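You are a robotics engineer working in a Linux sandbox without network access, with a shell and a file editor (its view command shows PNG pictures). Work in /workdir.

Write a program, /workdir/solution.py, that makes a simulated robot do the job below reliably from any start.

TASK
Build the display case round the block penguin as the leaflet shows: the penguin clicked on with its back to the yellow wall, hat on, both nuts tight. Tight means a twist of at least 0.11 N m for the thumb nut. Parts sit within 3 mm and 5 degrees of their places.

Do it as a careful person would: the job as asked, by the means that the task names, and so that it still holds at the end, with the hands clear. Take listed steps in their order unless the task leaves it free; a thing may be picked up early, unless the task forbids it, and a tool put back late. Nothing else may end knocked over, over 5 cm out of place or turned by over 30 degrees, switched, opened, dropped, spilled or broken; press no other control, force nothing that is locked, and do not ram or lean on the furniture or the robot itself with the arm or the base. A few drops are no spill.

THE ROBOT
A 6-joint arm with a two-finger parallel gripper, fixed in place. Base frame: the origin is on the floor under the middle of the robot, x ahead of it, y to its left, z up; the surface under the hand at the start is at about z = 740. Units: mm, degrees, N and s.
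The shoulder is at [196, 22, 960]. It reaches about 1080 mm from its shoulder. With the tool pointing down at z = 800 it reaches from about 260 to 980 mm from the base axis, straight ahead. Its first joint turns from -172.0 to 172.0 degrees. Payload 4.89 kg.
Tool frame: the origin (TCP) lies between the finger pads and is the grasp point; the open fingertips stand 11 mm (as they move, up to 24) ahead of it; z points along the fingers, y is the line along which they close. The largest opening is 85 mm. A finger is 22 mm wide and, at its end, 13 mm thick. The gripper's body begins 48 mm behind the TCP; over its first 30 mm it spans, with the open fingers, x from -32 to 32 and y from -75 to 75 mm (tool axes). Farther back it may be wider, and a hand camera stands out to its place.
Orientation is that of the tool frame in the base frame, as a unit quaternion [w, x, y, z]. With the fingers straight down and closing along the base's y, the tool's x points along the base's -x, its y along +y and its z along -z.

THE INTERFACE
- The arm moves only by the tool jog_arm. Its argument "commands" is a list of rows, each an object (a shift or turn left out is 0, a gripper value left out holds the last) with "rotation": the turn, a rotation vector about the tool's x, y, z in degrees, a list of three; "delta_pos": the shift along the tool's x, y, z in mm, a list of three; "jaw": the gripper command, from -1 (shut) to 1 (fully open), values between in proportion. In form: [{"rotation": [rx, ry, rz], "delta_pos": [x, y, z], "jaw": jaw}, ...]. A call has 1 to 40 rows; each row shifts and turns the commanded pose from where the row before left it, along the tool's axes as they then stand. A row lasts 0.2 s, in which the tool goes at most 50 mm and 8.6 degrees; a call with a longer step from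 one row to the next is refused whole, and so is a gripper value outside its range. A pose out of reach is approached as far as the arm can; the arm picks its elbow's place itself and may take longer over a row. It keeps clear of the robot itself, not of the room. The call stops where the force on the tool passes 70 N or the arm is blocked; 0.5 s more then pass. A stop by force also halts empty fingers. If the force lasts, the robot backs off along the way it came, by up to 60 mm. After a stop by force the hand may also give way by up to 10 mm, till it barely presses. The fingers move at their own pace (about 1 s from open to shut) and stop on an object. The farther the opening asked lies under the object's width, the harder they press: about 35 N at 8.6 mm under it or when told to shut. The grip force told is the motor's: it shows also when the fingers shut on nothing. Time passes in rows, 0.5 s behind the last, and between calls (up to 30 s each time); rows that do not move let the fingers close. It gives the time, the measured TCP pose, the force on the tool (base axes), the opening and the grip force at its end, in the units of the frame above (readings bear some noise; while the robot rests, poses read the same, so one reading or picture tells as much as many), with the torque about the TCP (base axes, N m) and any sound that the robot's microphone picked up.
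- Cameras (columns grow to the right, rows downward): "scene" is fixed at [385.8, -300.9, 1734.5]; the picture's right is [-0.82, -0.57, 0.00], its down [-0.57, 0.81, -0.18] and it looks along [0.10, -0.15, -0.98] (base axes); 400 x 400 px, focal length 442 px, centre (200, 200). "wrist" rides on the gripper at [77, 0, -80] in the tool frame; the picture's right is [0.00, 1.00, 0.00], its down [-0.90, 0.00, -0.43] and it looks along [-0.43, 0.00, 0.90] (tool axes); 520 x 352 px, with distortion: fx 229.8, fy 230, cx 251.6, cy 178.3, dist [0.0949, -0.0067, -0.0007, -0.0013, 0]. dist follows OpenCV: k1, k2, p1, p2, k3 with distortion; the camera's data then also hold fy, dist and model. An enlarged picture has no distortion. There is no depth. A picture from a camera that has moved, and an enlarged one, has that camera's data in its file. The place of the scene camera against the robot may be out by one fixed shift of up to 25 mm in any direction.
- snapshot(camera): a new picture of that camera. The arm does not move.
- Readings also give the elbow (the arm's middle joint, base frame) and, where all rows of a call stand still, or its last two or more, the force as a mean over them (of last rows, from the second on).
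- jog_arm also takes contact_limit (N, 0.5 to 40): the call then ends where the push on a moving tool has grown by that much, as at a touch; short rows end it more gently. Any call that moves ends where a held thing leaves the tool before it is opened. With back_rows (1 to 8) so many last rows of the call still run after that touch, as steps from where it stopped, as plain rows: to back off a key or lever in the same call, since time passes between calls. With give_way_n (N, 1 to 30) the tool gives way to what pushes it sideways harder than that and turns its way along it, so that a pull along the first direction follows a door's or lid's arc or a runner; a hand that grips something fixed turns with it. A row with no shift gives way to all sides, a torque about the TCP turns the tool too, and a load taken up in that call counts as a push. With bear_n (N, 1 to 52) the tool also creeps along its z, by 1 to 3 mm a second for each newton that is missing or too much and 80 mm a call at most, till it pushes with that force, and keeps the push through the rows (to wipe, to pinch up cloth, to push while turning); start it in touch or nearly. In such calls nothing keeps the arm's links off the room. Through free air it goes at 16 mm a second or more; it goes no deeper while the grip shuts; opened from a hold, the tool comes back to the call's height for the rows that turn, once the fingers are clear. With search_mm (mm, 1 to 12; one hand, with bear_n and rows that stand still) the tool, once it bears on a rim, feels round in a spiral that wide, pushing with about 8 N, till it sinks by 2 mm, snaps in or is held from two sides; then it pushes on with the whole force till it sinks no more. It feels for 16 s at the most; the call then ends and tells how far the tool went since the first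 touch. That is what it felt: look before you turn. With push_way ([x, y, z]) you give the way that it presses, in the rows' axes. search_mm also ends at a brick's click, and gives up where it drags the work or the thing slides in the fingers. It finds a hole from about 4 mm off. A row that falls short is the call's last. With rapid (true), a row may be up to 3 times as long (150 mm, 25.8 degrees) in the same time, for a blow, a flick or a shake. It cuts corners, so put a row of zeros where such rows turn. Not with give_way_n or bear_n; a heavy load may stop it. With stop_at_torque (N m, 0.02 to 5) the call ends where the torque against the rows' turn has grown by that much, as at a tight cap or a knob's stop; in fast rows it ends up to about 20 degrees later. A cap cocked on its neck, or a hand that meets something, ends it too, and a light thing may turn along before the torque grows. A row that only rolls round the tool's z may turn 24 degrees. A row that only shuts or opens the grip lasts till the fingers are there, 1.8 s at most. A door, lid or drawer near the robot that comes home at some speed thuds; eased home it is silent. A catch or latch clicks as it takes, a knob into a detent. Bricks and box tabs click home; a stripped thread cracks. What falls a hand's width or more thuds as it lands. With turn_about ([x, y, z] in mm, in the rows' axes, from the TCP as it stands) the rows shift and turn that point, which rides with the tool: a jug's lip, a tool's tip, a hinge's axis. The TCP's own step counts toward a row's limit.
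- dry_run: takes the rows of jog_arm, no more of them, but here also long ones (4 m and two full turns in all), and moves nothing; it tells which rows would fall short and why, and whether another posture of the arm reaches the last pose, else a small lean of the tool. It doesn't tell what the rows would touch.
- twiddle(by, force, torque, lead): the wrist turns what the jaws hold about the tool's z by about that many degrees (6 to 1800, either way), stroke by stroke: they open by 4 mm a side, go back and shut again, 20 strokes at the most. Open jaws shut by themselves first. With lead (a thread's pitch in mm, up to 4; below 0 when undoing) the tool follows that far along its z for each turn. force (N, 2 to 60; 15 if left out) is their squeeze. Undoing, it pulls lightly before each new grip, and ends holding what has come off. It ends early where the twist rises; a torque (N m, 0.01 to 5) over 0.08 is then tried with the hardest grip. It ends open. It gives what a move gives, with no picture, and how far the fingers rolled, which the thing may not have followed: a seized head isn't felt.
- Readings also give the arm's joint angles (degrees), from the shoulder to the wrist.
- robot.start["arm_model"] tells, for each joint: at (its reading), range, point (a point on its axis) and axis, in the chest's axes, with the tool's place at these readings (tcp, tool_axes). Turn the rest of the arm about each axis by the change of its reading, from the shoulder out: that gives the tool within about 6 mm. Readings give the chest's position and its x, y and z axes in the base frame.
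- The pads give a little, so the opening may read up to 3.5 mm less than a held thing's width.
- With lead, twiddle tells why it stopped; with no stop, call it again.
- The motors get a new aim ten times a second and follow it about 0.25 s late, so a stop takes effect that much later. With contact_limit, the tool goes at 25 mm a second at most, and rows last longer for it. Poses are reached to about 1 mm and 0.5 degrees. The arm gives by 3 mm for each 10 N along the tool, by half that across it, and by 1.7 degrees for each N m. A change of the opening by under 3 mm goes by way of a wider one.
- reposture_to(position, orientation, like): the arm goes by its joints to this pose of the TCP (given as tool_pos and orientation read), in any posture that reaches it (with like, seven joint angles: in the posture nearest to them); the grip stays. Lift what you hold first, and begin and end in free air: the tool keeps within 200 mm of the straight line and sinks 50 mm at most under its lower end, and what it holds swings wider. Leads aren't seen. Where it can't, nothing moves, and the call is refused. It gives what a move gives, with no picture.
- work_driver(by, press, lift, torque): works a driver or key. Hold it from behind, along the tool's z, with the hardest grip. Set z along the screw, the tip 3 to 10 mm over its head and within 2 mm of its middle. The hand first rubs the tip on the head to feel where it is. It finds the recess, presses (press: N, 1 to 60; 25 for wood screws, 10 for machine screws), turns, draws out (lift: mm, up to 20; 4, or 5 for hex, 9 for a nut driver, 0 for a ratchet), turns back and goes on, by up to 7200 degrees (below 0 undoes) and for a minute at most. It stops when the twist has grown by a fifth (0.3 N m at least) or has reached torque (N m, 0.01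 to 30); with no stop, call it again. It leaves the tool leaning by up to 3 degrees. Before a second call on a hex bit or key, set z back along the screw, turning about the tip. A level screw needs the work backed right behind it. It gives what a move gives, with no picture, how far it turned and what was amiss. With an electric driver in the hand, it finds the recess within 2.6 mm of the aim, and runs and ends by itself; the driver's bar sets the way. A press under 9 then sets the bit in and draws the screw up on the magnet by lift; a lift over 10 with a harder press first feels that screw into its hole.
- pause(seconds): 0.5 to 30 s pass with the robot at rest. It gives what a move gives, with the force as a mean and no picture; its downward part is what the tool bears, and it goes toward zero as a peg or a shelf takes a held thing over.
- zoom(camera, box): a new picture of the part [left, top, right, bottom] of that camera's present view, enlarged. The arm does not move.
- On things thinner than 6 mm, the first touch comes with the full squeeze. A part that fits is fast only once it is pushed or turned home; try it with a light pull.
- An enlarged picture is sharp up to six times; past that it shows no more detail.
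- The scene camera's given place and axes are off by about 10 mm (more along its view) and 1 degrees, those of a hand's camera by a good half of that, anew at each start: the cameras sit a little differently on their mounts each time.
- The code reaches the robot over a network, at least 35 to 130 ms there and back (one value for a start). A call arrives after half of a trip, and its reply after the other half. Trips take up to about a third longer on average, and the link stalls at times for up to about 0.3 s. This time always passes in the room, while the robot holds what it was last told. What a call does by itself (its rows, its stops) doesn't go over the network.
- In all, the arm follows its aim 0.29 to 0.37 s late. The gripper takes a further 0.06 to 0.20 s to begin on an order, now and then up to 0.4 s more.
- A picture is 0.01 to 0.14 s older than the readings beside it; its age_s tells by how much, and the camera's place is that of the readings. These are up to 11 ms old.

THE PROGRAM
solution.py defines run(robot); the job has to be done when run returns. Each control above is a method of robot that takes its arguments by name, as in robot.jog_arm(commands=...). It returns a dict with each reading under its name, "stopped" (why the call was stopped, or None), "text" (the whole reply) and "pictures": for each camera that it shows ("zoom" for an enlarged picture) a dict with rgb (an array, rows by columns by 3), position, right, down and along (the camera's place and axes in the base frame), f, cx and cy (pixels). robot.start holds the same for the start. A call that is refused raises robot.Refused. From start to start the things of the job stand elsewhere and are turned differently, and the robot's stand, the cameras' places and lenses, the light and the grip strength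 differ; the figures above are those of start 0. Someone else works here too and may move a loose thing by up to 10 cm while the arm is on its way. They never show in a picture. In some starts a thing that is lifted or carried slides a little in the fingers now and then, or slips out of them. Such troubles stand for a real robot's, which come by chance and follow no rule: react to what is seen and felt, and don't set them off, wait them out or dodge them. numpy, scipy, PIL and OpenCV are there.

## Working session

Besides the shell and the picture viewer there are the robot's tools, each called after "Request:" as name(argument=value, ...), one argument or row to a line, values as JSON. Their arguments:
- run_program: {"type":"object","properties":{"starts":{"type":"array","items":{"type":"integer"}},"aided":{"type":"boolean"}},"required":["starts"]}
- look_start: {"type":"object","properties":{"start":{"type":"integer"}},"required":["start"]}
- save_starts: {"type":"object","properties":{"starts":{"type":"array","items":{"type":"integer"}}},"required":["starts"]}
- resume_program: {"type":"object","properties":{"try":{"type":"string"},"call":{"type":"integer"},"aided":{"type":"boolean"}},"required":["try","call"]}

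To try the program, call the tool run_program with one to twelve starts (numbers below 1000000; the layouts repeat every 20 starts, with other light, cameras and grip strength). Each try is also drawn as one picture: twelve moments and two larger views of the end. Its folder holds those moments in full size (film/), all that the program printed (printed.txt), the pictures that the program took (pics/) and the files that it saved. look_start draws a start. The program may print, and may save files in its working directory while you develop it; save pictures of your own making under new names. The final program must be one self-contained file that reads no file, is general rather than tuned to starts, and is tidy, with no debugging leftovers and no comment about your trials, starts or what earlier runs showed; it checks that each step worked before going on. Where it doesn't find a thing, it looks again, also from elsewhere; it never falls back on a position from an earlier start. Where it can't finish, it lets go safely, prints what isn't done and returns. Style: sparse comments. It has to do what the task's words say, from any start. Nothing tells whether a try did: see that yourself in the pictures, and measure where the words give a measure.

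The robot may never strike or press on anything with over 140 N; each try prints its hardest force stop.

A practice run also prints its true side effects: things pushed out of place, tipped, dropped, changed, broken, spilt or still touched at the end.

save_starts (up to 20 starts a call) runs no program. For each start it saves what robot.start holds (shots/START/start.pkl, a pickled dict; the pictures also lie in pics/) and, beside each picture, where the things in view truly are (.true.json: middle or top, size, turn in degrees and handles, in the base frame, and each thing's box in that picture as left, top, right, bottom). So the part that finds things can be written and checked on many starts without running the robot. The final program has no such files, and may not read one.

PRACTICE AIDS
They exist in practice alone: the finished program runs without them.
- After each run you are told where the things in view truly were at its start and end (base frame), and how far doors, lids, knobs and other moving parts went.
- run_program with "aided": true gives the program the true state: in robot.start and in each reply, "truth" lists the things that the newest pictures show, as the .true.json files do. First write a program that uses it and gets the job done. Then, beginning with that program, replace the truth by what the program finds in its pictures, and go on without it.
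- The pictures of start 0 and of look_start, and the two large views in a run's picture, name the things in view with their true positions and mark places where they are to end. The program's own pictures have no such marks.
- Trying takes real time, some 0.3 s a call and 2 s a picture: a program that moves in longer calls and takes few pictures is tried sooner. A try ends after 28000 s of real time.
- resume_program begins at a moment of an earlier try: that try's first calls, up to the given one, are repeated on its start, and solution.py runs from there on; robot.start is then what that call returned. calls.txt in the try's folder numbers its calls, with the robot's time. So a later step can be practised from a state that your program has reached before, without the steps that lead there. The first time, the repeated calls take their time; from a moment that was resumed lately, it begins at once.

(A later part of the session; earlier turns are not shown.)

View /workdir/v/a.png

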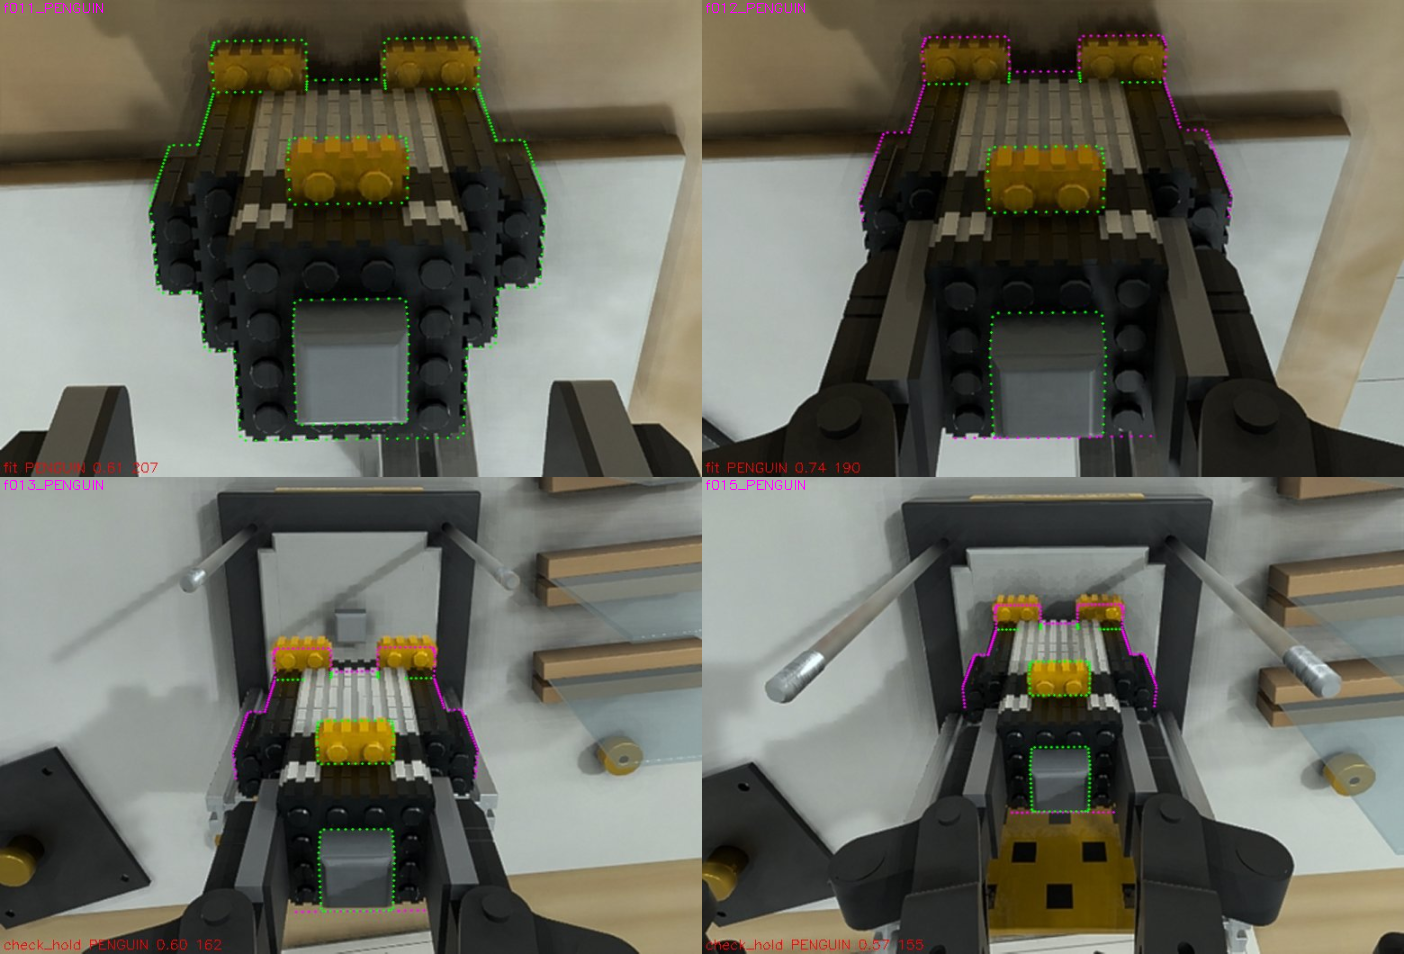

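```bash
cd /workdir && wc -l src/*.py dbg.py dev.py && cat src/a_geom.py src/b_models.py
```

```text
  160 src/a_geom.py
  104 src/b_models.py
  183 src/c_fit.py
  163 src/d_find.py
  145 src/e_arm.py
  273 src/f_bench.py
  317 src/g_job.py
  102 dbg.py
   89 dev.py
 1536 total
"""Builds the display case round the block penguin.

Every part is a model of convex solids. The models are found in the wrist camera's pictures by
colour, fitted to their edges, and used again to keep the hand clear of its surroundings.
"""
import copy
import functools
import itertools

import cv2
import numpy as np
from scipy import ndimage
from scipy.spatial import ConvexHull
from scipy.spatial.transform import Rotation


# ---------------------------------------------------------------- geometry

def rot(v):
    return Rotation.from_rotvec(v, degrees=True).as_matrix()


def rotvec(R):
    return Rotation.from_matrix(R[:3, :3]).as_rotvec(degrees=True)


def frame(p=(0, 0, 0), R=None):
    T = np.eye(4)
    T[:3, 3] = p
    if R is not None:
        T[:3, :3] = R
    return T


def shift(x=0.0, y=0.0, z=0.0):
    return frame((x, y, z))


def turn(x=0.0, y=0.0, z=0.0):
    return frame(R=rot([x, y, z]))


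def inv(T):
    return frame(-T[:3, :3].T @ T[:3, 3], T[:3, :3].T)


def apply(T, P):
    return np.asarray(P, float) @ T[:3, :3].T + T[:3, 3]


def unit(v):
    return v / np.maximum(np.linalg.norm(v, axis=-1, keepdims=True), 1e-9)


def wrap(a, period=360.0):
    return (a + period / 2) % period - period / 2


def yaw_of(T):
    return np.degrees(np.arctan2(T[1, 0], T[0, 0]))


def tilt_of(T):
    return np.degrees(np.arccos(np.clip(abs(T[2, 2]), 0, 1)))


def gap(A, B):
    return np.linalg.norm(A[:3, 3] - B[:3, 3])


def lattice(xs, ys):
    return np.stack(np.broadcast_arrays(np.asarray(xs)[None], np.asarray(ys)[:, None], 0.0), -1)


class Solid:
    """A convex piece of one colour."""

    def __init__(self, points, colour, creases=False, edges=True):
        self.points, self.colour, self.creases = np.asarray(points, float), colour, creases
        hull = ConvexHull(self.points)
        eq = hull.equations
        self.planes = eq[np.unique(eq.round(5), axis=0, return_index=True)[1]]
        self.facets = self.points[hull.simplices], eq[:, :3]
        self.edges = [(*self.points[np.delete(hull.simplices[i], k)], eq[i, :3], eq[j, :3])
                      for i in range(len(eq)) for k, j in enumerate(hull.neighbors[i])
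                      if edges and i < j and eq[i, :3] @ eq[j, :3] < 0.9999]


def box(x, y, z, colour=None, bevel=0.0, **options):
    x, y, z = [(-s, s) if np.isscalar(s) else sorted(s) for s in (x, y, z)]
    points = [(a, b, c) for a in x for b in y for c in (z[0], z[1] - bevel)]
    if bevel:
        points += [(a, b, z[1]) for a in (x[0] + bevel, x[1] - bevel) for b in (y[0] + bevel, y[1] - bevel)]
    return Solid(points, colour, **options)


def lathe(x, y, profile, colour, sides=24, **options):
    angles = np.arange(sides) * 2 * np.pi / sides
    return Solid([(x + r * np.cos(a), y + r * np.sin(a), z) for r, z in profile for a in angles], colour, **options)


class Model:
    def __init__(self, solids, step=2.0):
        self.solids = solids
        self.planes = np.vstack([s.planes for s in solids])
        self.starts = np.cumsum([0] + [len(s.planes) for s in solids[:-1]])
        self.colours = np.array([s.colour for s in solids])
        self.corners = np.vstack([s.points for s in solids])
        self.half = np.ptp(self.corners, axis=0) / 2
        self.centre = self.corners.min(0) + self.half
        self.radius = np.linalg.norm(self.corners - self.centre, axis=1).max()
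        rows = []
        for i, s in enumerate(solids):
            for a, b, n1, n2 in s.edges:
                length = np.linalg.norm(b - a)
                count = int(np.clip(length / step + 0.53, 1, 30))
                if length > 0.45:
                    rows += [(*(a + (b - a) * (k + 0.5) / count), *(b - a) / length, *n1, *n2, i, s.creases)
                             for k in range(count)]
        rows = np.array(rows).reshape(-1, 14)
        own = rows[:, 12].astype(int)
        merged = (self.depth(rows[:, :3]) < 0.02) & (self.colours == self.colours[own][:, None])
        self.samples = rows[merged.sum(1) < 2]

    @functools.cache
    def surface(self, spacing):
        """Points spread over the outside, with the normal and the colour at each."""
        rng = np.random.default_rng(0)
        points, normals, colours = [], [], []
        for s in self.solids:
            corners, facing = s.facets
            area = np.linalg.norm(np.cross(corners[:, 1] - corners[:, 0], corners[:, 2] - corners[:, 0]), axis=1) / 2
            count = int(area.sum() / spacing ** 2) + 1
            which = np.searchsorted(np.cumsum(area), (np.arange(count) + 0.5) / count * area.sum())
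            points.append((corners[which] * rng.dirichlet([1, 1, 1], count)[..., None]).sum(1))
            normals.append(facing[which])
            colours += [s.colour] * count
        points, normals = np.vstack(points), np.vstack(normals)
        outside = self.depth(points + 0.1 * normals).min(1) > 0
        return points[outside], normals[outside], np.array(colours)[outside]

    def skin(self):
        """Points along the edges and over the faces, for clearance checks."""
        along = [np.linspace(a, b, int(np.linalg.norm(b - a) / 4) + 2) for s in self.solids for a, b, _, _ in s.edges]
        return np.vstack(along + [self.surface(7.0)[0]])

    def depth(self, P):
        """Signed distance (a lower bound) from each point to each solid."""
        return np.maximum.reduceat(P @ self.planes[:, :3].T + self.planes[:, 3], self.starts, axis=1)

    def cast(self, eye, P, grow=0.0):
        """Where the rays from eye to P (0 to 1) enter each solid; inf where they miss."""
        start = self.planes[:, :3] @ eye + self.planes[:, 3] - grow
        rate = (P - eye) @ self.planes[:, :3].T
        rate[np.abs(rate) < 1e-9] = 1e-9
        t = -start / rate
        enter = np.maximum.reduceat(np.where(rate < 0, t, 0), self.starts, axis=1)
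        leave = np.minimum.reduceat(np.where(rate > 0, t, np.inf), self.starts, axis=1)
        return np.where(enter < leave, enter, np.inf)


# ---------------------------------------------------------------- the parts

RGB = dict(dark=(45, 45, 48), floor=(150, 150, 148), metal=(150, 152, 160), peg=(125, 127, 135), gold=(175, 135, 30),
           red=(150, 35, 35), white=(200, 200, 200), board=(175, 175, 175), wood=(165, 120, 80), pane=(150, 165, 175),
           hole=(25, 22, 20))


@functools.cache
def colour_step(front, behind):
    if not behind:
        return np.zeros(3)
    a, b = np.array(RGB[front], float), np.array(RGB[behind], float)
    d = a - b
    tint = d - d.mean()
    if np.linalg.norm(tint) > 45 and min(a.max(), b.max()) > 100:
        return unit(tint)
    return unit(d) if np.linalg.norm(d) > 110 else np.zeros(3)


def post_solids(x=0.0, y=0.0, z=0.0):
    return [box((x + a * 2.13, x + a * 8.9), (y + b * 2.13, y + b * 8.9), (z, z + 100), 'metal', creases=True)
            for a in (-1, 1) for b in (-1, 1)] + [
        box((x - 5.42, x + 5.42), (y - 5.42, y + 5.42), (z, z + 99.99), 'metal', creases=True)]


def rod(x, y, top):
    return lathe(x, y, [(2.4, BASE), (2.4, top - 1.5), (1.4, top)], 'metal', 12, creases=True)


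# The plinth's origin is the middle of its underside; the yellow wall is on its +y side.
CORNER, BASE, FLOOR, POST_TOP, ROD_TOP = 46.0, 20.0, 24.0, 120.0, 135.4
HEAD, PEG, LID_THICK, LID_TOP = 66.0, 9.5, 5.0, 125.0
PLINTH = Model([box(61.7, 61.7, (0, BASE), 'dark', 0.6), box(44, 36.6, (BASE, FLOOR), 'floor'),
                box(36.6, 44, (BASE, FLOOR - 0.01), 'floor'),
                box(7.75, 7.75, (FLOOR, FLOOR + PEG), 'peg', 1.3, creases=True),
                box(40, (CORNER - 1.5, CORNER + 1.5), (BASE, 119), 'gold')]
               + [s for x in (-CORNER, CORNER)
                  for s in (*post_solids(x, CORNER, BASE), rod(x, CORNER, 126), rod(x, -CORNER, ROD_TOP))], 2.5)
PENGUIN = Model([box(24.7, 16.7, (0, 42), 'dark'), box(16.7, 16.7, (41, HEAD + 0.2), 'dark'),
                 box(7.75, 7.75, (HEAD + 0.2, HEAD + PEG), 'peg', 1.3), box(8.6, (-24.7, -16.7), (48, 54), 'gold'),
                 box(15.5, (-16.8, -16.7), (6, 40), 'white', edges=False)]
                + [s for a in (-1, 1) for s in (box((a * 7.4, a * 24.6), (-24.7, -16.7), (0, 6), 'gold'),
                                                box((a * 24, a * 32.7), 8.7, (12, 36), 'dark'))], 1.5)
HAT = Model([box(16.5, 16.5, (0, 18), 'red'), box(8.6, 8.6, (18, 24), 'white')], 1.0)
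POST = Model(post_solids(), 1.5)
PANE = Model([box(40, 1.5, (0, 99), 'pane', creases=True)])
LID = Model([box(58, 58, (0, LID_THICK), 'dark'), lathe(0, 0, [(12.9, LID_THICK), (12.9, 25)], 'dark', edges=False),
             lathe(0, 0, [(13, 25), (13, 26), (12, 27)], 'gold')])
NUT = Model([lathe(0, 0, [(11.3, 3), (11.3, 13.5), (10.8, 14)], 'gold', 32),
             lathe(0, 0, [(7, 0), (7, 3)], 'gold', 12, edges=False),
             lathe(0, 0, [(2.6, 14), (2.6, 14.05)], 'hole', 16)], 1.0)

# The work board's origin is the middle of its top; +y points away from the robot, to the leaflet.
BOARD_THICK, BOARD_HALF, RACK_HEIGHT = 8.0, np.array([300.0, 155.0]), 20.0
SLOTS, PINS = [(-200, -110), (-200, -55), (-200, 0)], [(190, -100), (260, -100)]
RACKS = Model([box((x - 44.8, x + 44.8), (y + s * 2.4, y + s * 11.8), (0, RACK_HEIGHT), 'wood')
               for x, y in SLOTS for s in (-1, 1)]
              + [lathe(x, y, [(2.4, 0), (2.4, RACK_HEIGHT)], 'metal', 6, edges=False) for x, y in PINS], 3.0)
BOARD = Model([box(*BOARD_HALF, (-BOARD_THICK, 0), 'board')] + RACKS.solids, 6.0)
KEEP_OUT = Model([box(2000, 2000, (-100, -BOARD_THICK)), box(*BOARD_HALF, (-BOARD_THICK, 0)),
                  box((345, 700), 400, (-BOARD_THICK, 45)),
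                  Solid([(x, y, z) for x in (-340, 350) for y, z in ((180, -8), (315, 262), (450, 262), (450, -8))],
                        None)], 1e3)


def tip_reach(opening):
    """How far the fingertips stand ahead of the TCP."""
    return np.sqrt(57.0 ** 2 - (opening / 2 - 5.2) ** 2) - 32.3


@functools.cache
def hand_model(opening, with_camera=True):
    y, z = opening / 2, tip_reach(opening)
    solids = [box(32, 45, (-85, -48)), box(39, 42, (-260, -78))]
    if with_camera:
        solids += [box((62, 102), 18, (-112, -70)), box((30, 70), 5, (-112, -90))]
    for s in (-1, 1):
        solids += [box(11, (s * y, s * (y + 7.5)), (z - 38, z)),
                   Solid([(a, s * (y + b), z - c) for a in (-11, 11)
                          for b, c in ((7, 4), (13.5, 4), (33, 45), (7, 45))], None),
                   box(14, (s * (y + 10), s * (y + 33)), (z - 58, z - 39)),
                   box(13.5, (s * 60, s * 75), (-95, -33), bevel=3),
                   Solid([(a, s * (b + c), d) for a in (-19.5, 19.5) for c in (-6, 6)
                          for b, d in ((y + 7.5, z - 38), (y + 7.5, z - 46), (12.7, -78))], None)]
    return Model(solids, step=1e3)


WRIST = Model([box((-48, 160), 55, (-300, -190))], 1e3)


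def clearance(model, T, things, enough=12.0):
    """A lower bound of the distance between the model and the things."""
    for other, U in things:
        for a, b, M in ((model, other, inv(T) @ U), (other, model, inv(U) @ T)):
            if enough < 0 or (np.abs(apply(M, b.centre) - a.centre) > a.half + b.radius + enough).any():
                break
            P = apply(M, b.skin)
            P = P[(np.abs(P - a.centre) < a.half + enough).all(1)]
            if not len(P):
                break
            enough = min(enough, a.depth(P).min())
    return enough
```

```bash
cd /workdir && cat src/c_fit.py src/d_find.py
```

```text
# ---------------------------------------------------------------- pictures and edge fitting

class View:
    """A wrist picture, with the hand's pose and the camera's corrected mount."""

    def __init__(self, picture, camera, opening):
        self.camera, self.opening = camera, opening
        self.rgb = np.asarray(picture['rgb'], np.float32)
        self.smooth = cv2.GaussianBlur(self.rgb, (0, 0), 0.7)
        self.f, self.c = picture['f'], np.array([picture['cx'], picture['cy']]) - 0.5
        self.stated = stated_pose(picture)

    @property
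    def hand(self):
        return self.stated @ inv(self.camera.on_hand)

    @property
    def pose(self):
        return self.stated @ self.camera.error

    @property
    def eye(self):
        return self.pose[:3, 3]

    def project(self, P):
        X = apply(inv(self.pose), P)
        return X[..., :2] / np.maximum(X[..., 2:], 1e-3) * self.f + self.c

    def rays(self, uv):
        d = (np.asarray(uv, float) - self.c) / self.f
        return np.concatenate([d, np.ones_like(d[..., :1])], -1) @ self.pose[:3, :3].T

    def on_plane(self, uv, z):
        d = self.rays(uv)
        return self.eye + d * (z - self.eye[2]) / d[..., 2:]

    def inside(self, uv, margin=2):
        h, w = self.rgb.shape[:2]
        return (uv.min(-1) > margin) & (uv[..., 0] < w - 1 - margin) & (uv[..., 1] < h - 1 - margin)

    def unhidden(self, P, others=()):
        free = np.ones(len(P), bool)
        for model, T in [(hand_model(round(self.opening), False), self.hand), *others]:
            free &= model.cast(apply(inv(T), self.eye), apply(inv(T), P), 0.6).min(1) > 1
        return free


def stated_pose(picture):
    u, _, vt = np.linalg.svd(np.array([picture['right'], picture['down'], picture['along']], float).T)
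    return frame(picture['position'], u @ vt)


def sample(image, uv):
    uv = uv.astype(np.float32)
    return cv2.remap(image, uv[..., 0], uv[..., 1], cv2.INTER_LINEAR, borderMode=cv2.BORDER_REPLICATE)


def visible_edges(model, T, view, others, ground):
    """Edge points to be seen: index, outward direction and the colour step (zero if unknown)."""
    eye = apply(inv(T), view.eye)
    S = model.samples
    ray = unit(S[:, :3] - eye)
    front1, front2 = (ray * S[:, 6:9]).sum(1) < 0, (ray * S[:, 9:12]).sum(1) < 0
    outline = front1 != front2
    crease = front1 & front2 & (S[:, 13] > 0) & ((S[:, 6:9] * S[:, 9:12]).sum(1) < 0.5)
    index = np.flatnonzero((outline | crease) & view.inside(view.project(apply(T, S[:, :3])), 4)
                           & (np.abs((ray * S[:, 3:6]).sum(1)) < 0.995))
    S, ray, outline = S[index], ray[index], outline[index]
    P, own = S[:, :3], S[:, 12].astype(int)
    out = unit(np.cross(ray, S[:, 3:6]))
    out *= np.sign((out * (S[:, 6:9] + S[:, 9:12])).sum(1) + 1e-9)[:, None]
    inner, outer = model.cast(eye, P - 0.03 * out), model.cast(eye, P + 0.03 * out)
    reach = np.linalg.norm(P - eye, axis=1)
    keep = np.isfinite(inner.min(1)) & (inner.argmin(1) == own) & ((outer.min(1) - 1) * reach > -0.8)
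    behind = np.where(np.isfinite(outer.min(1)), model.colours[outer.argmin(1)], ground or '')
    apart = (np.minimum(outer.min(1), 9) - 1) * reach > 1.5
    step = np.array([colour_step(a, b) for a, b in zip(model.colours[own], behind)]).reshape(-1, 3)
    step[~outline] = 0
    keep &= step.any(1) | ((S[:, 13] > 0) & (apart | ~outline)) | ((behind == '') & outline)
    keep &= view.unhidden(apply(T, P), others)
    return index[keep], out[keep], step[keep]


class Profiles:
    """The edge strength across each visible model edge, and how a change of pose moves it."""

    def __init__(self, model, T, view, reach, pivot, others, ground):
        self.index, out, step = visible_edges(model, T, view, others, ground)
        S = model.samples[self.index]
        to_camera = inv(view.pose) @ T
        X = apply(to_camera, S[:, :3])
        uv = view.project(apply(T, S[:, :3]))
        along = unit(view.project(apply(T, S[:, :3] + 0.1 * S[:, 3:6])) - uv)
        normal = along[:, ::-1] * [1, -1]
        normal *= np.sign(((view.project(apply(T, S[:, :3] + 0.1 * out)) - uv) * normal).sum(1))[:, None]
        self.pixel = X[:, 2] / view.f
        self.uv, self.normal = uv, normal
        g = np.c_[normal, -(normal * X[:, :2]).sum(1) / X[:, 2]]
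        h = g @ (to_camera @ pivot)[:3, :3]
        self.J = np.c_[h, np.radians(np.cross(apply(inv(pivot), S[:, :3]), h)), -g, -np.radians(np.cross(X, g))]
        self.offsets = np.linspace(-reach, reach, 81)
        if not len(S):
            self.strength = np.zeros((0, 81))
            return
        at = uv[:, None] + normal[:, None] * (self.offsets / self.pixel[:, None])[..., None]
        half = np.maximum(0.7, reach / 60 / self.pixel)[:, None, None] * normal[:, None]
        change = sum(sample(view.smooth, at - half + k * along[:, None])
                     - sample(view.smooth, at + half + k * along[:, None]) for k in (-2, 0, 2)) / 3
        known = step.any(1)[:, None]
        strength = np.where(known, np.maximum((change * step[:, None]).sum(2), 0), np.linalg.norm(change, axis=2))
        self.strength = strength * view.inside(at, 1)


class Fit:
    def __init__(self, T, share, count, spread):
        self.T, self.share, self.count, self.spread = T, share, count, spread

    def good(self, share=0.6, count=25):
        return self.share >= share and self.count >= count


def best_shift(J, strength, offsets, sigma):
    """The pose change that lays most edges on strong picture edges, by a shrinking random search."""
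    rng = np.random.default_rng(0)
    cell = offsets[1] - offsets[0]
    score = strength / (0.5 * strength.max(1, keepdims=True) + 0.5 * strength + 5)
    rows = np.arange(len(J))
    pool, spread = np.zeros((1, 6)), np.minimum(sigma, 0.5 * offsets[-1] / (np.sqrt((J ** 2).mean(0)) + 1e-9))
    for width, count in ((5, 2500), (5, 800), (3, 800), (3, 600), (1, 500), (1, 400)):
        table = ndimage.uniform_filter1d(ndimage.maximum_filter1d(score, width, axis=1), 3, axis=1)
        table = np.pad(table, ((0, 0), (1, 1)))
        pool = np.vstack([pool, pool[rng.integers(len(pool), size=count)] + rng.normal(size=(count, 6)) * spread])
        at = np.clip(np.rint((pool @ J.T - offsets[0]) / cell).astype(int) + 1, 0, table.shape[1] - 1)
        total = table[rows, at].mean(1) - 0.002 * ((pool / sigma) ** 2).sum(1)
        pool, spread = pool[np.argsort(-total)[:12]], spread * 0.5
    return pool[0]


def nearest_peaks(strength, offsets, expected, width):
    left, mid, right = strength[:, :-2], strength[:, 1:-1], strength[:, 2:]
    peak = (mid >= left) & (mid > right) & (mid > 3)
    where = offsets[1:-1] + (offsets[1] - offsets[0]) * 0.5 * (right - left) / np.maximum(2 * mid - left - right, 1e-6)
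    merit = peak * mid * np.exp(-0.5 * ((where - expected[:, None]) / width[:, None]) ** 2)
    rows, k = np.arange(len(mid)), merit.argmax(1)
    return where[rows, k], np.where(merit[rows, k] > 0.05, mid[rows, k], 0)


def fit_edges(model, T, views, sigma, reach=3.0, pivot=np.eye(4), others=(), ground='board', prior=None,
              calibrate=False, tight=0.25):
    """Fits the model's pose to the pictures. sigma bounds shift and turn in the pivot's axes."""
    sigma = np.maximum(sigma, 1e-3)
    prior, camera = T if prior is None else prior, views[0].camera
    free = 12 if calibrate else 6
    weight0 = 1 / np.r_[sigma, 6, 6, 6, 1, 1, 1][:free] ** 2
    stages = [(reach, True)] * (reach > 1.6) + [(reach / 2.5, True)] * (reach > 5)
    stages += [(min(reach, 2.0), False), (1.2, False)]
    for span, search in stages:
        sets = [Profiles(model, T, v, span, pivot, others, ground) for v in views]
        J, strength, pixel = [np.concatenate([getattr(s, k) for s in sets]) for k in ('J', 'strength', 'pixel')]
        if len(J) < 8:
            return Fit(T, 0.0, 0, np.full(6, np.inf))
        offsets, J = sets[0].offsets, J[:, :free]
        D, E = inv(pivot) @ inv(T) @ prior @ pivot, inv(camera.error)
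        home = np.r_[D[:3, 3], rotvec(D), E[:3, 3], rotvec(E)][:free]
        delta = np.zeros(free)
        if search and not calibrate:
            few = slice(None, None, len(J) // 500 + 1)
            delta[:6] = best_shift(J[few], strength[few], offsets, sigma)
        first = span / 2 if calibrate else max(span / 6, 0.4)
        for width in np.geomspace(first, tight if span < 2.1 else first / 2, 6):
            width = np.hypot(width, 0.4 * pixel)
            where, height = nearest_peaks(strength, offsets, J @ delta, 1.5 * width)
            miss = (where - J @ delta) / width
            w = height / (height + 12) / (1 + miss ** 2) ** 2 / (0.3 ** 2 + pixel ** 2)
            H = J.T @ (J * w[:, None]) + np.diag(weight0)
            delta = np.linalg.solve(H, J.T @ (w * where) + weight0 * home)
        T = T @ pivot @ frame(delta[:3], rot(delta[3:6])) @ inv(pivot)
        if calibrate:
            camera.error = camera.error @ frame(delta[6:9], rot(delta[9:]))
    hit = (height > 4) & (np.abs(where - J @ delta) < np.hypot(1.4 * tight, 0.7 * pixel))
    return Fit(T, hit.mean(), int(hit.sum()), np.sqrt(np.diag(np.linalg.inv(H)))[:6])


# ---------------------------------------------------------------- finding things by colour

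SHADES = dict(dark=0, gold=1, hole=1, red=2, wood=3, board=4, floor=4, white=4, peg=4, metal=5, pane=6)
TELLING = np.array([1, 1, 1, 1, 0.3, 0.3, 1])


def ramp(x, zero, one):
    return np.clip((x - zero) / (one - zero), 0, 1)


def guess_white(view):
    pixels = view.smooth[::4, ::4].reshape(-1, 3)
    pixels = pixels[pixels.sum(1) > np.median(pixels.sum(1))]
    tint = np.ptp(pixels, axis=1) / pixels.max(1)
    return np.median(pixels[tint < np.percentile(tint, 40)], axis=0)


def silhouette(view, points, grow=0):
    mask = np.zeros(view.rgb.shape[:2], np.uint8)
    points = points[apply(inv(view.pose), points)[:, 2] > 5]
    if len(points) > 2:
        hull = cv2.convexHull(np.rint(np.clip(view.project(points), -4000, 4000)).astype(np.int32))
        cv2.fillConvexPoly(mask, hull, 1)
        if grow:
            cv2.polylines(mask, [hull], True, 1, 2 * grow + 1)
    return mask > 0


class Shades:
    """How much each pixel looks like each material, leaving out what known things account for."""

    def __init__(self, view, white, known=(), held=()):
        self.view, self.blurs = view, {}
        c = view.smooth / white
        level = c.max(2) + 0.03
        warm, red = (c[..., 0] - c[..., 2]) / level, (c[..., 0] - c[..., 1]) / level
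        plain, lit = ramp(np.abs(warm), 0.2, 0.1), ramp(level, 0.42, 0.6)
        around = ndimage.grey_closing(level, 41)
        self.maps = np.array([
            (1 - lit) * ramp(warm, 0.5, 0.3),
            ramp(warm, 0.36, 0.5) * ramp(red, 0.45, 0.33) * ramp(level, 0.12, 0.25),
            ramp(red, 0.25, 0.42),
            ramp(warm, 0.1, 0.2) * ramp(warm, 0.6, 0.45) * ramp(level, 0.3, 0.5),
            plain * lit,
            plain * ramp(level, 0.25, 0.4) * ramp(level / around, 0.96, 0.86),
            lit * np.maximum(ramp(warm, -0.01, -0.045), ramp(np.abs(warm - 0.15), 0.1, 0.05))], np.float32)
        for model, T in known:
            grow = int(3 * view.f / gap(T, view.pose)) + 1
            for s in model.solids:
                if s.colour in SHADES:
                    self.maps[SHADES[s.colour], silhouette(view, apply(T, s.points), grow)] = 0
        self.open = np.pad(np.ones(np.array(level.shape) - 2, np.float32), 1)
        for model, T in [(hand_model(round(view.opening), False), view.hand), *held]:
            for s in model.solids:
                self.open[silhouette(view, apply(T, s.points), 3)] = 0

    def blurred(self, shade, size):
        if (shade, size) not in self.blurs:
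            self.blurs[shade, size] = cv2.blur(self.maps[shade] * self.open, (size, size)).ravel()
        return self.blurs[shade, size]

    def pixels(self, X):
        h, w = self.open.shape
        scale = self.view.f / np.maximum(X[..., 2], 1)
        u, v = (np.clip(X[..., k] * scale + self.view.c[k] + 0.5, 0, n - 1).astype(int) for k, n in enumerate((w, h)))
        return v * w + u


def match_board(shades, middle):
    """Matches the plain board, its racks and the wood round it to the picture laid flat."""
    cell = 5.0
    plan = lattice(np.arange(-66, 67) * cell, np.arange(-37, 38) * cell)
    inset = (BOARD_HALF - np.abs(plan[..., :2])).min(2)
    pattern = np.where(inset < 0, -1, np.where(inset < 30, 1, 0.2))
    to_rack = RACKS.depth(plan.reshape(-1, 3) + [0, 0, 5])[:, RACKS.colours == 'wood'].min(1).reshape(inset.shape)
    pattern = np.where(to_rack < 2.5, -4, np.where(to_rack < 16, 2.4, pattern))
    ground = lattice(np.arange(-126, 127) * cell, np.arange(-97, 98) * cell)
    plain = ((shades.maps[SHADES['board']] - shades.maps[SHADES['wood']]) * shades.open).ravel()
    found = []
    for yaw in range(0, 360, 3):
        T = shift(*middle) @ turn(z=yaw)
        flat = plain[shades.pixels(apply(inv(shades.view.pose) @ T, ground))]
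        _, score, _, at = cv2.minMaxLoc(cv2.matchTemplate(flat, pattern.astype(np.float32), cv2.TM_CCORR))
        found.append((score / np.abs(pattern).sum(), T @ shift(*(np.array(at) - 60) * cell)))
    return max(found, key=lambda f: f[0])


@functools.cache
def appearance(model):
    """Surface points with their material, and what each counts for when seen from each of many ways."""
    spacing = np.sqrt(len(model.surface(model.radius / 8)[0]) / 400) * model.radius / 8
    points, normals, colours = model.surface(spacing)
    z, angle = np.linspace(-0.995, 0.995, 160), np.arange(160) * 2.39996
    ways = np.c_[np.sqrt(1 - z ** 2) * np.cos(angle), np.sqrt(1 - z ** 2) * np.sin(angle), z]
    weights = [np.maximum(normals @ w, 0) * (model.cast(model.centre + 9 * model.radius * w,
                                                        points + 0.1 * normals).min(1) > 1) for w in ways]
    shade, weights = np.array([SHADES[c] for c in colours]), np.array(weights, np.float32)
    which = np.unique(colours, return_inverse=True)[1]
    weights *= TELLING[shade] / np.sqrt(np.bincount(which, weights.mean(0))[which] + 0.1)
    return points, shade, np.bincount(shade, weights.sum(0)).argmax(), ways, weights


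def likeness(model, poses, shades):
    """For each pose, how well the colours agree with the model and end round it (0 to 1)."""
    if len(poses) > 3000:
        return np.concatenate([likeness(model, poses[i:i + 3000], shades) for i in range(0, len(poses), 3000)])
    points, shade, main, ways, weights = appearance(model)
    angles = np.arange(16) * np.pi / 8
    ring = 1.25 * model.radius * np.c_[np.cos(angles), np.sin(angles), 0 * angles]
    agree, seen, whole, spill = np.zeros((4, len(poses)))
    for s in shades:
        M = (inv(s.view.pose) @ poses).astype(np.float32)
        centre = M[:, :3, :3] @ model.centre + M[:, :3, 3]
        w = weights[(np.einsum('nij,ni->nj', M[:, :3, :3], -centre) @ ways.T).argmax(1)]
        at = s.pixels(points.astype(np.float32) @ M[:, :3, :3].transpose(0, 2, 1) + M[:, None, :3, 3])
        whole += w.sum(1) / len(shades)
        w = w * s.open.ravel()[at]
        agree += (w * s.maps.ravel()[at + shade * s.open.size]).sum(1)
        seen += w.sum(1)
        at = s.pixels(centre[:, None] + ring)
        spill += w.sum(1) * (s.open.ravel()[at] * s.maps[main].ravel()[at]).mean(1)
    return (agree - 0.7 * spill) / np.maximum(seen, 0.7 * whole)


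def polish(model, T, shades, sigma, rounds=6):
    """The best pose near T by a shrinking random search; sigma is in the base's axes."""
    rng = np.random.default_rng(0)
    pool, sigma = T[None], np.array(sigma, float)
    for _ in range(rounds):
        tries = pool[rng.integers(len(pool), size=200)]
        steps = rng.normal(size=(200, 6)) * sigma
        centres = tries[:, :3, :3] @ model.centre + tries[:, :3, 3] + steps[:, :3]
        tries[:, :3, :3] = rot(steps[:, 3:]) @ tries[:, :3, :3]
        tries[:, :3, 3] = centres - tries[:, :3, :3] @ model.centre
        pool = np.vstack([pool, tries])
        score = likeness(model, pool, shades)
        pool, sigma = pool[np.argsort(-score)[:8]], sigma * 0.65
    return score.max(), pool[0]


def search(model, attitudes, spots, shades, count, tilt=0.0):
    """The best few different poses, with the model's middle over one of the spots (on their ground)."""
    main, poses = appearance(model)[2], []
    for R in attitudes:
        middles = spots + [0, 0, ((model.centre - model.corners) @ R[2]).max()]
        promise = np.zeros(len(spots))
        for s in shades:
            size = int(model.radius * s.view.f / np.linalg.norm(spots.mean(0) - s.view.eye)) + 1
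            promise += s.blurred(main, size)[s.pixels(apply(inv(s.view.pose), middles))]
        middles = middles[np.argsort(-promise)[:min(int((promise > 0.05).sum()), 30000 // len(attitudes))]]
        poses.append(np.tile(frame(R=R), (len(middles), 1, 1)))
        poses[-1][:, :3, 3] = middles - R @ model.centre
    poses, found, step = np.vstack(poses), [], model.radius / 10
    score = likeness(model, poses, shades) if len(poses) else []
    while len(found) < count and len(poses):
        T = poses[score.argmax()]
        found.append(polish(model, T, shades, [step, step, 1 + tilt / 6, tilt, tilt, 8]))
        apart = np.linalg.norm((poses - T) @ [*model.centre, 1], axis=1) > 0.6 * model.radius
        apart |= (poses[:, :3, :3] * T[:3, :3]).sum((1, 2)) < 2.7
        poses, score = poses[apart], score[apart]
    return sorted(found, key=lambda f: -f[0])
```

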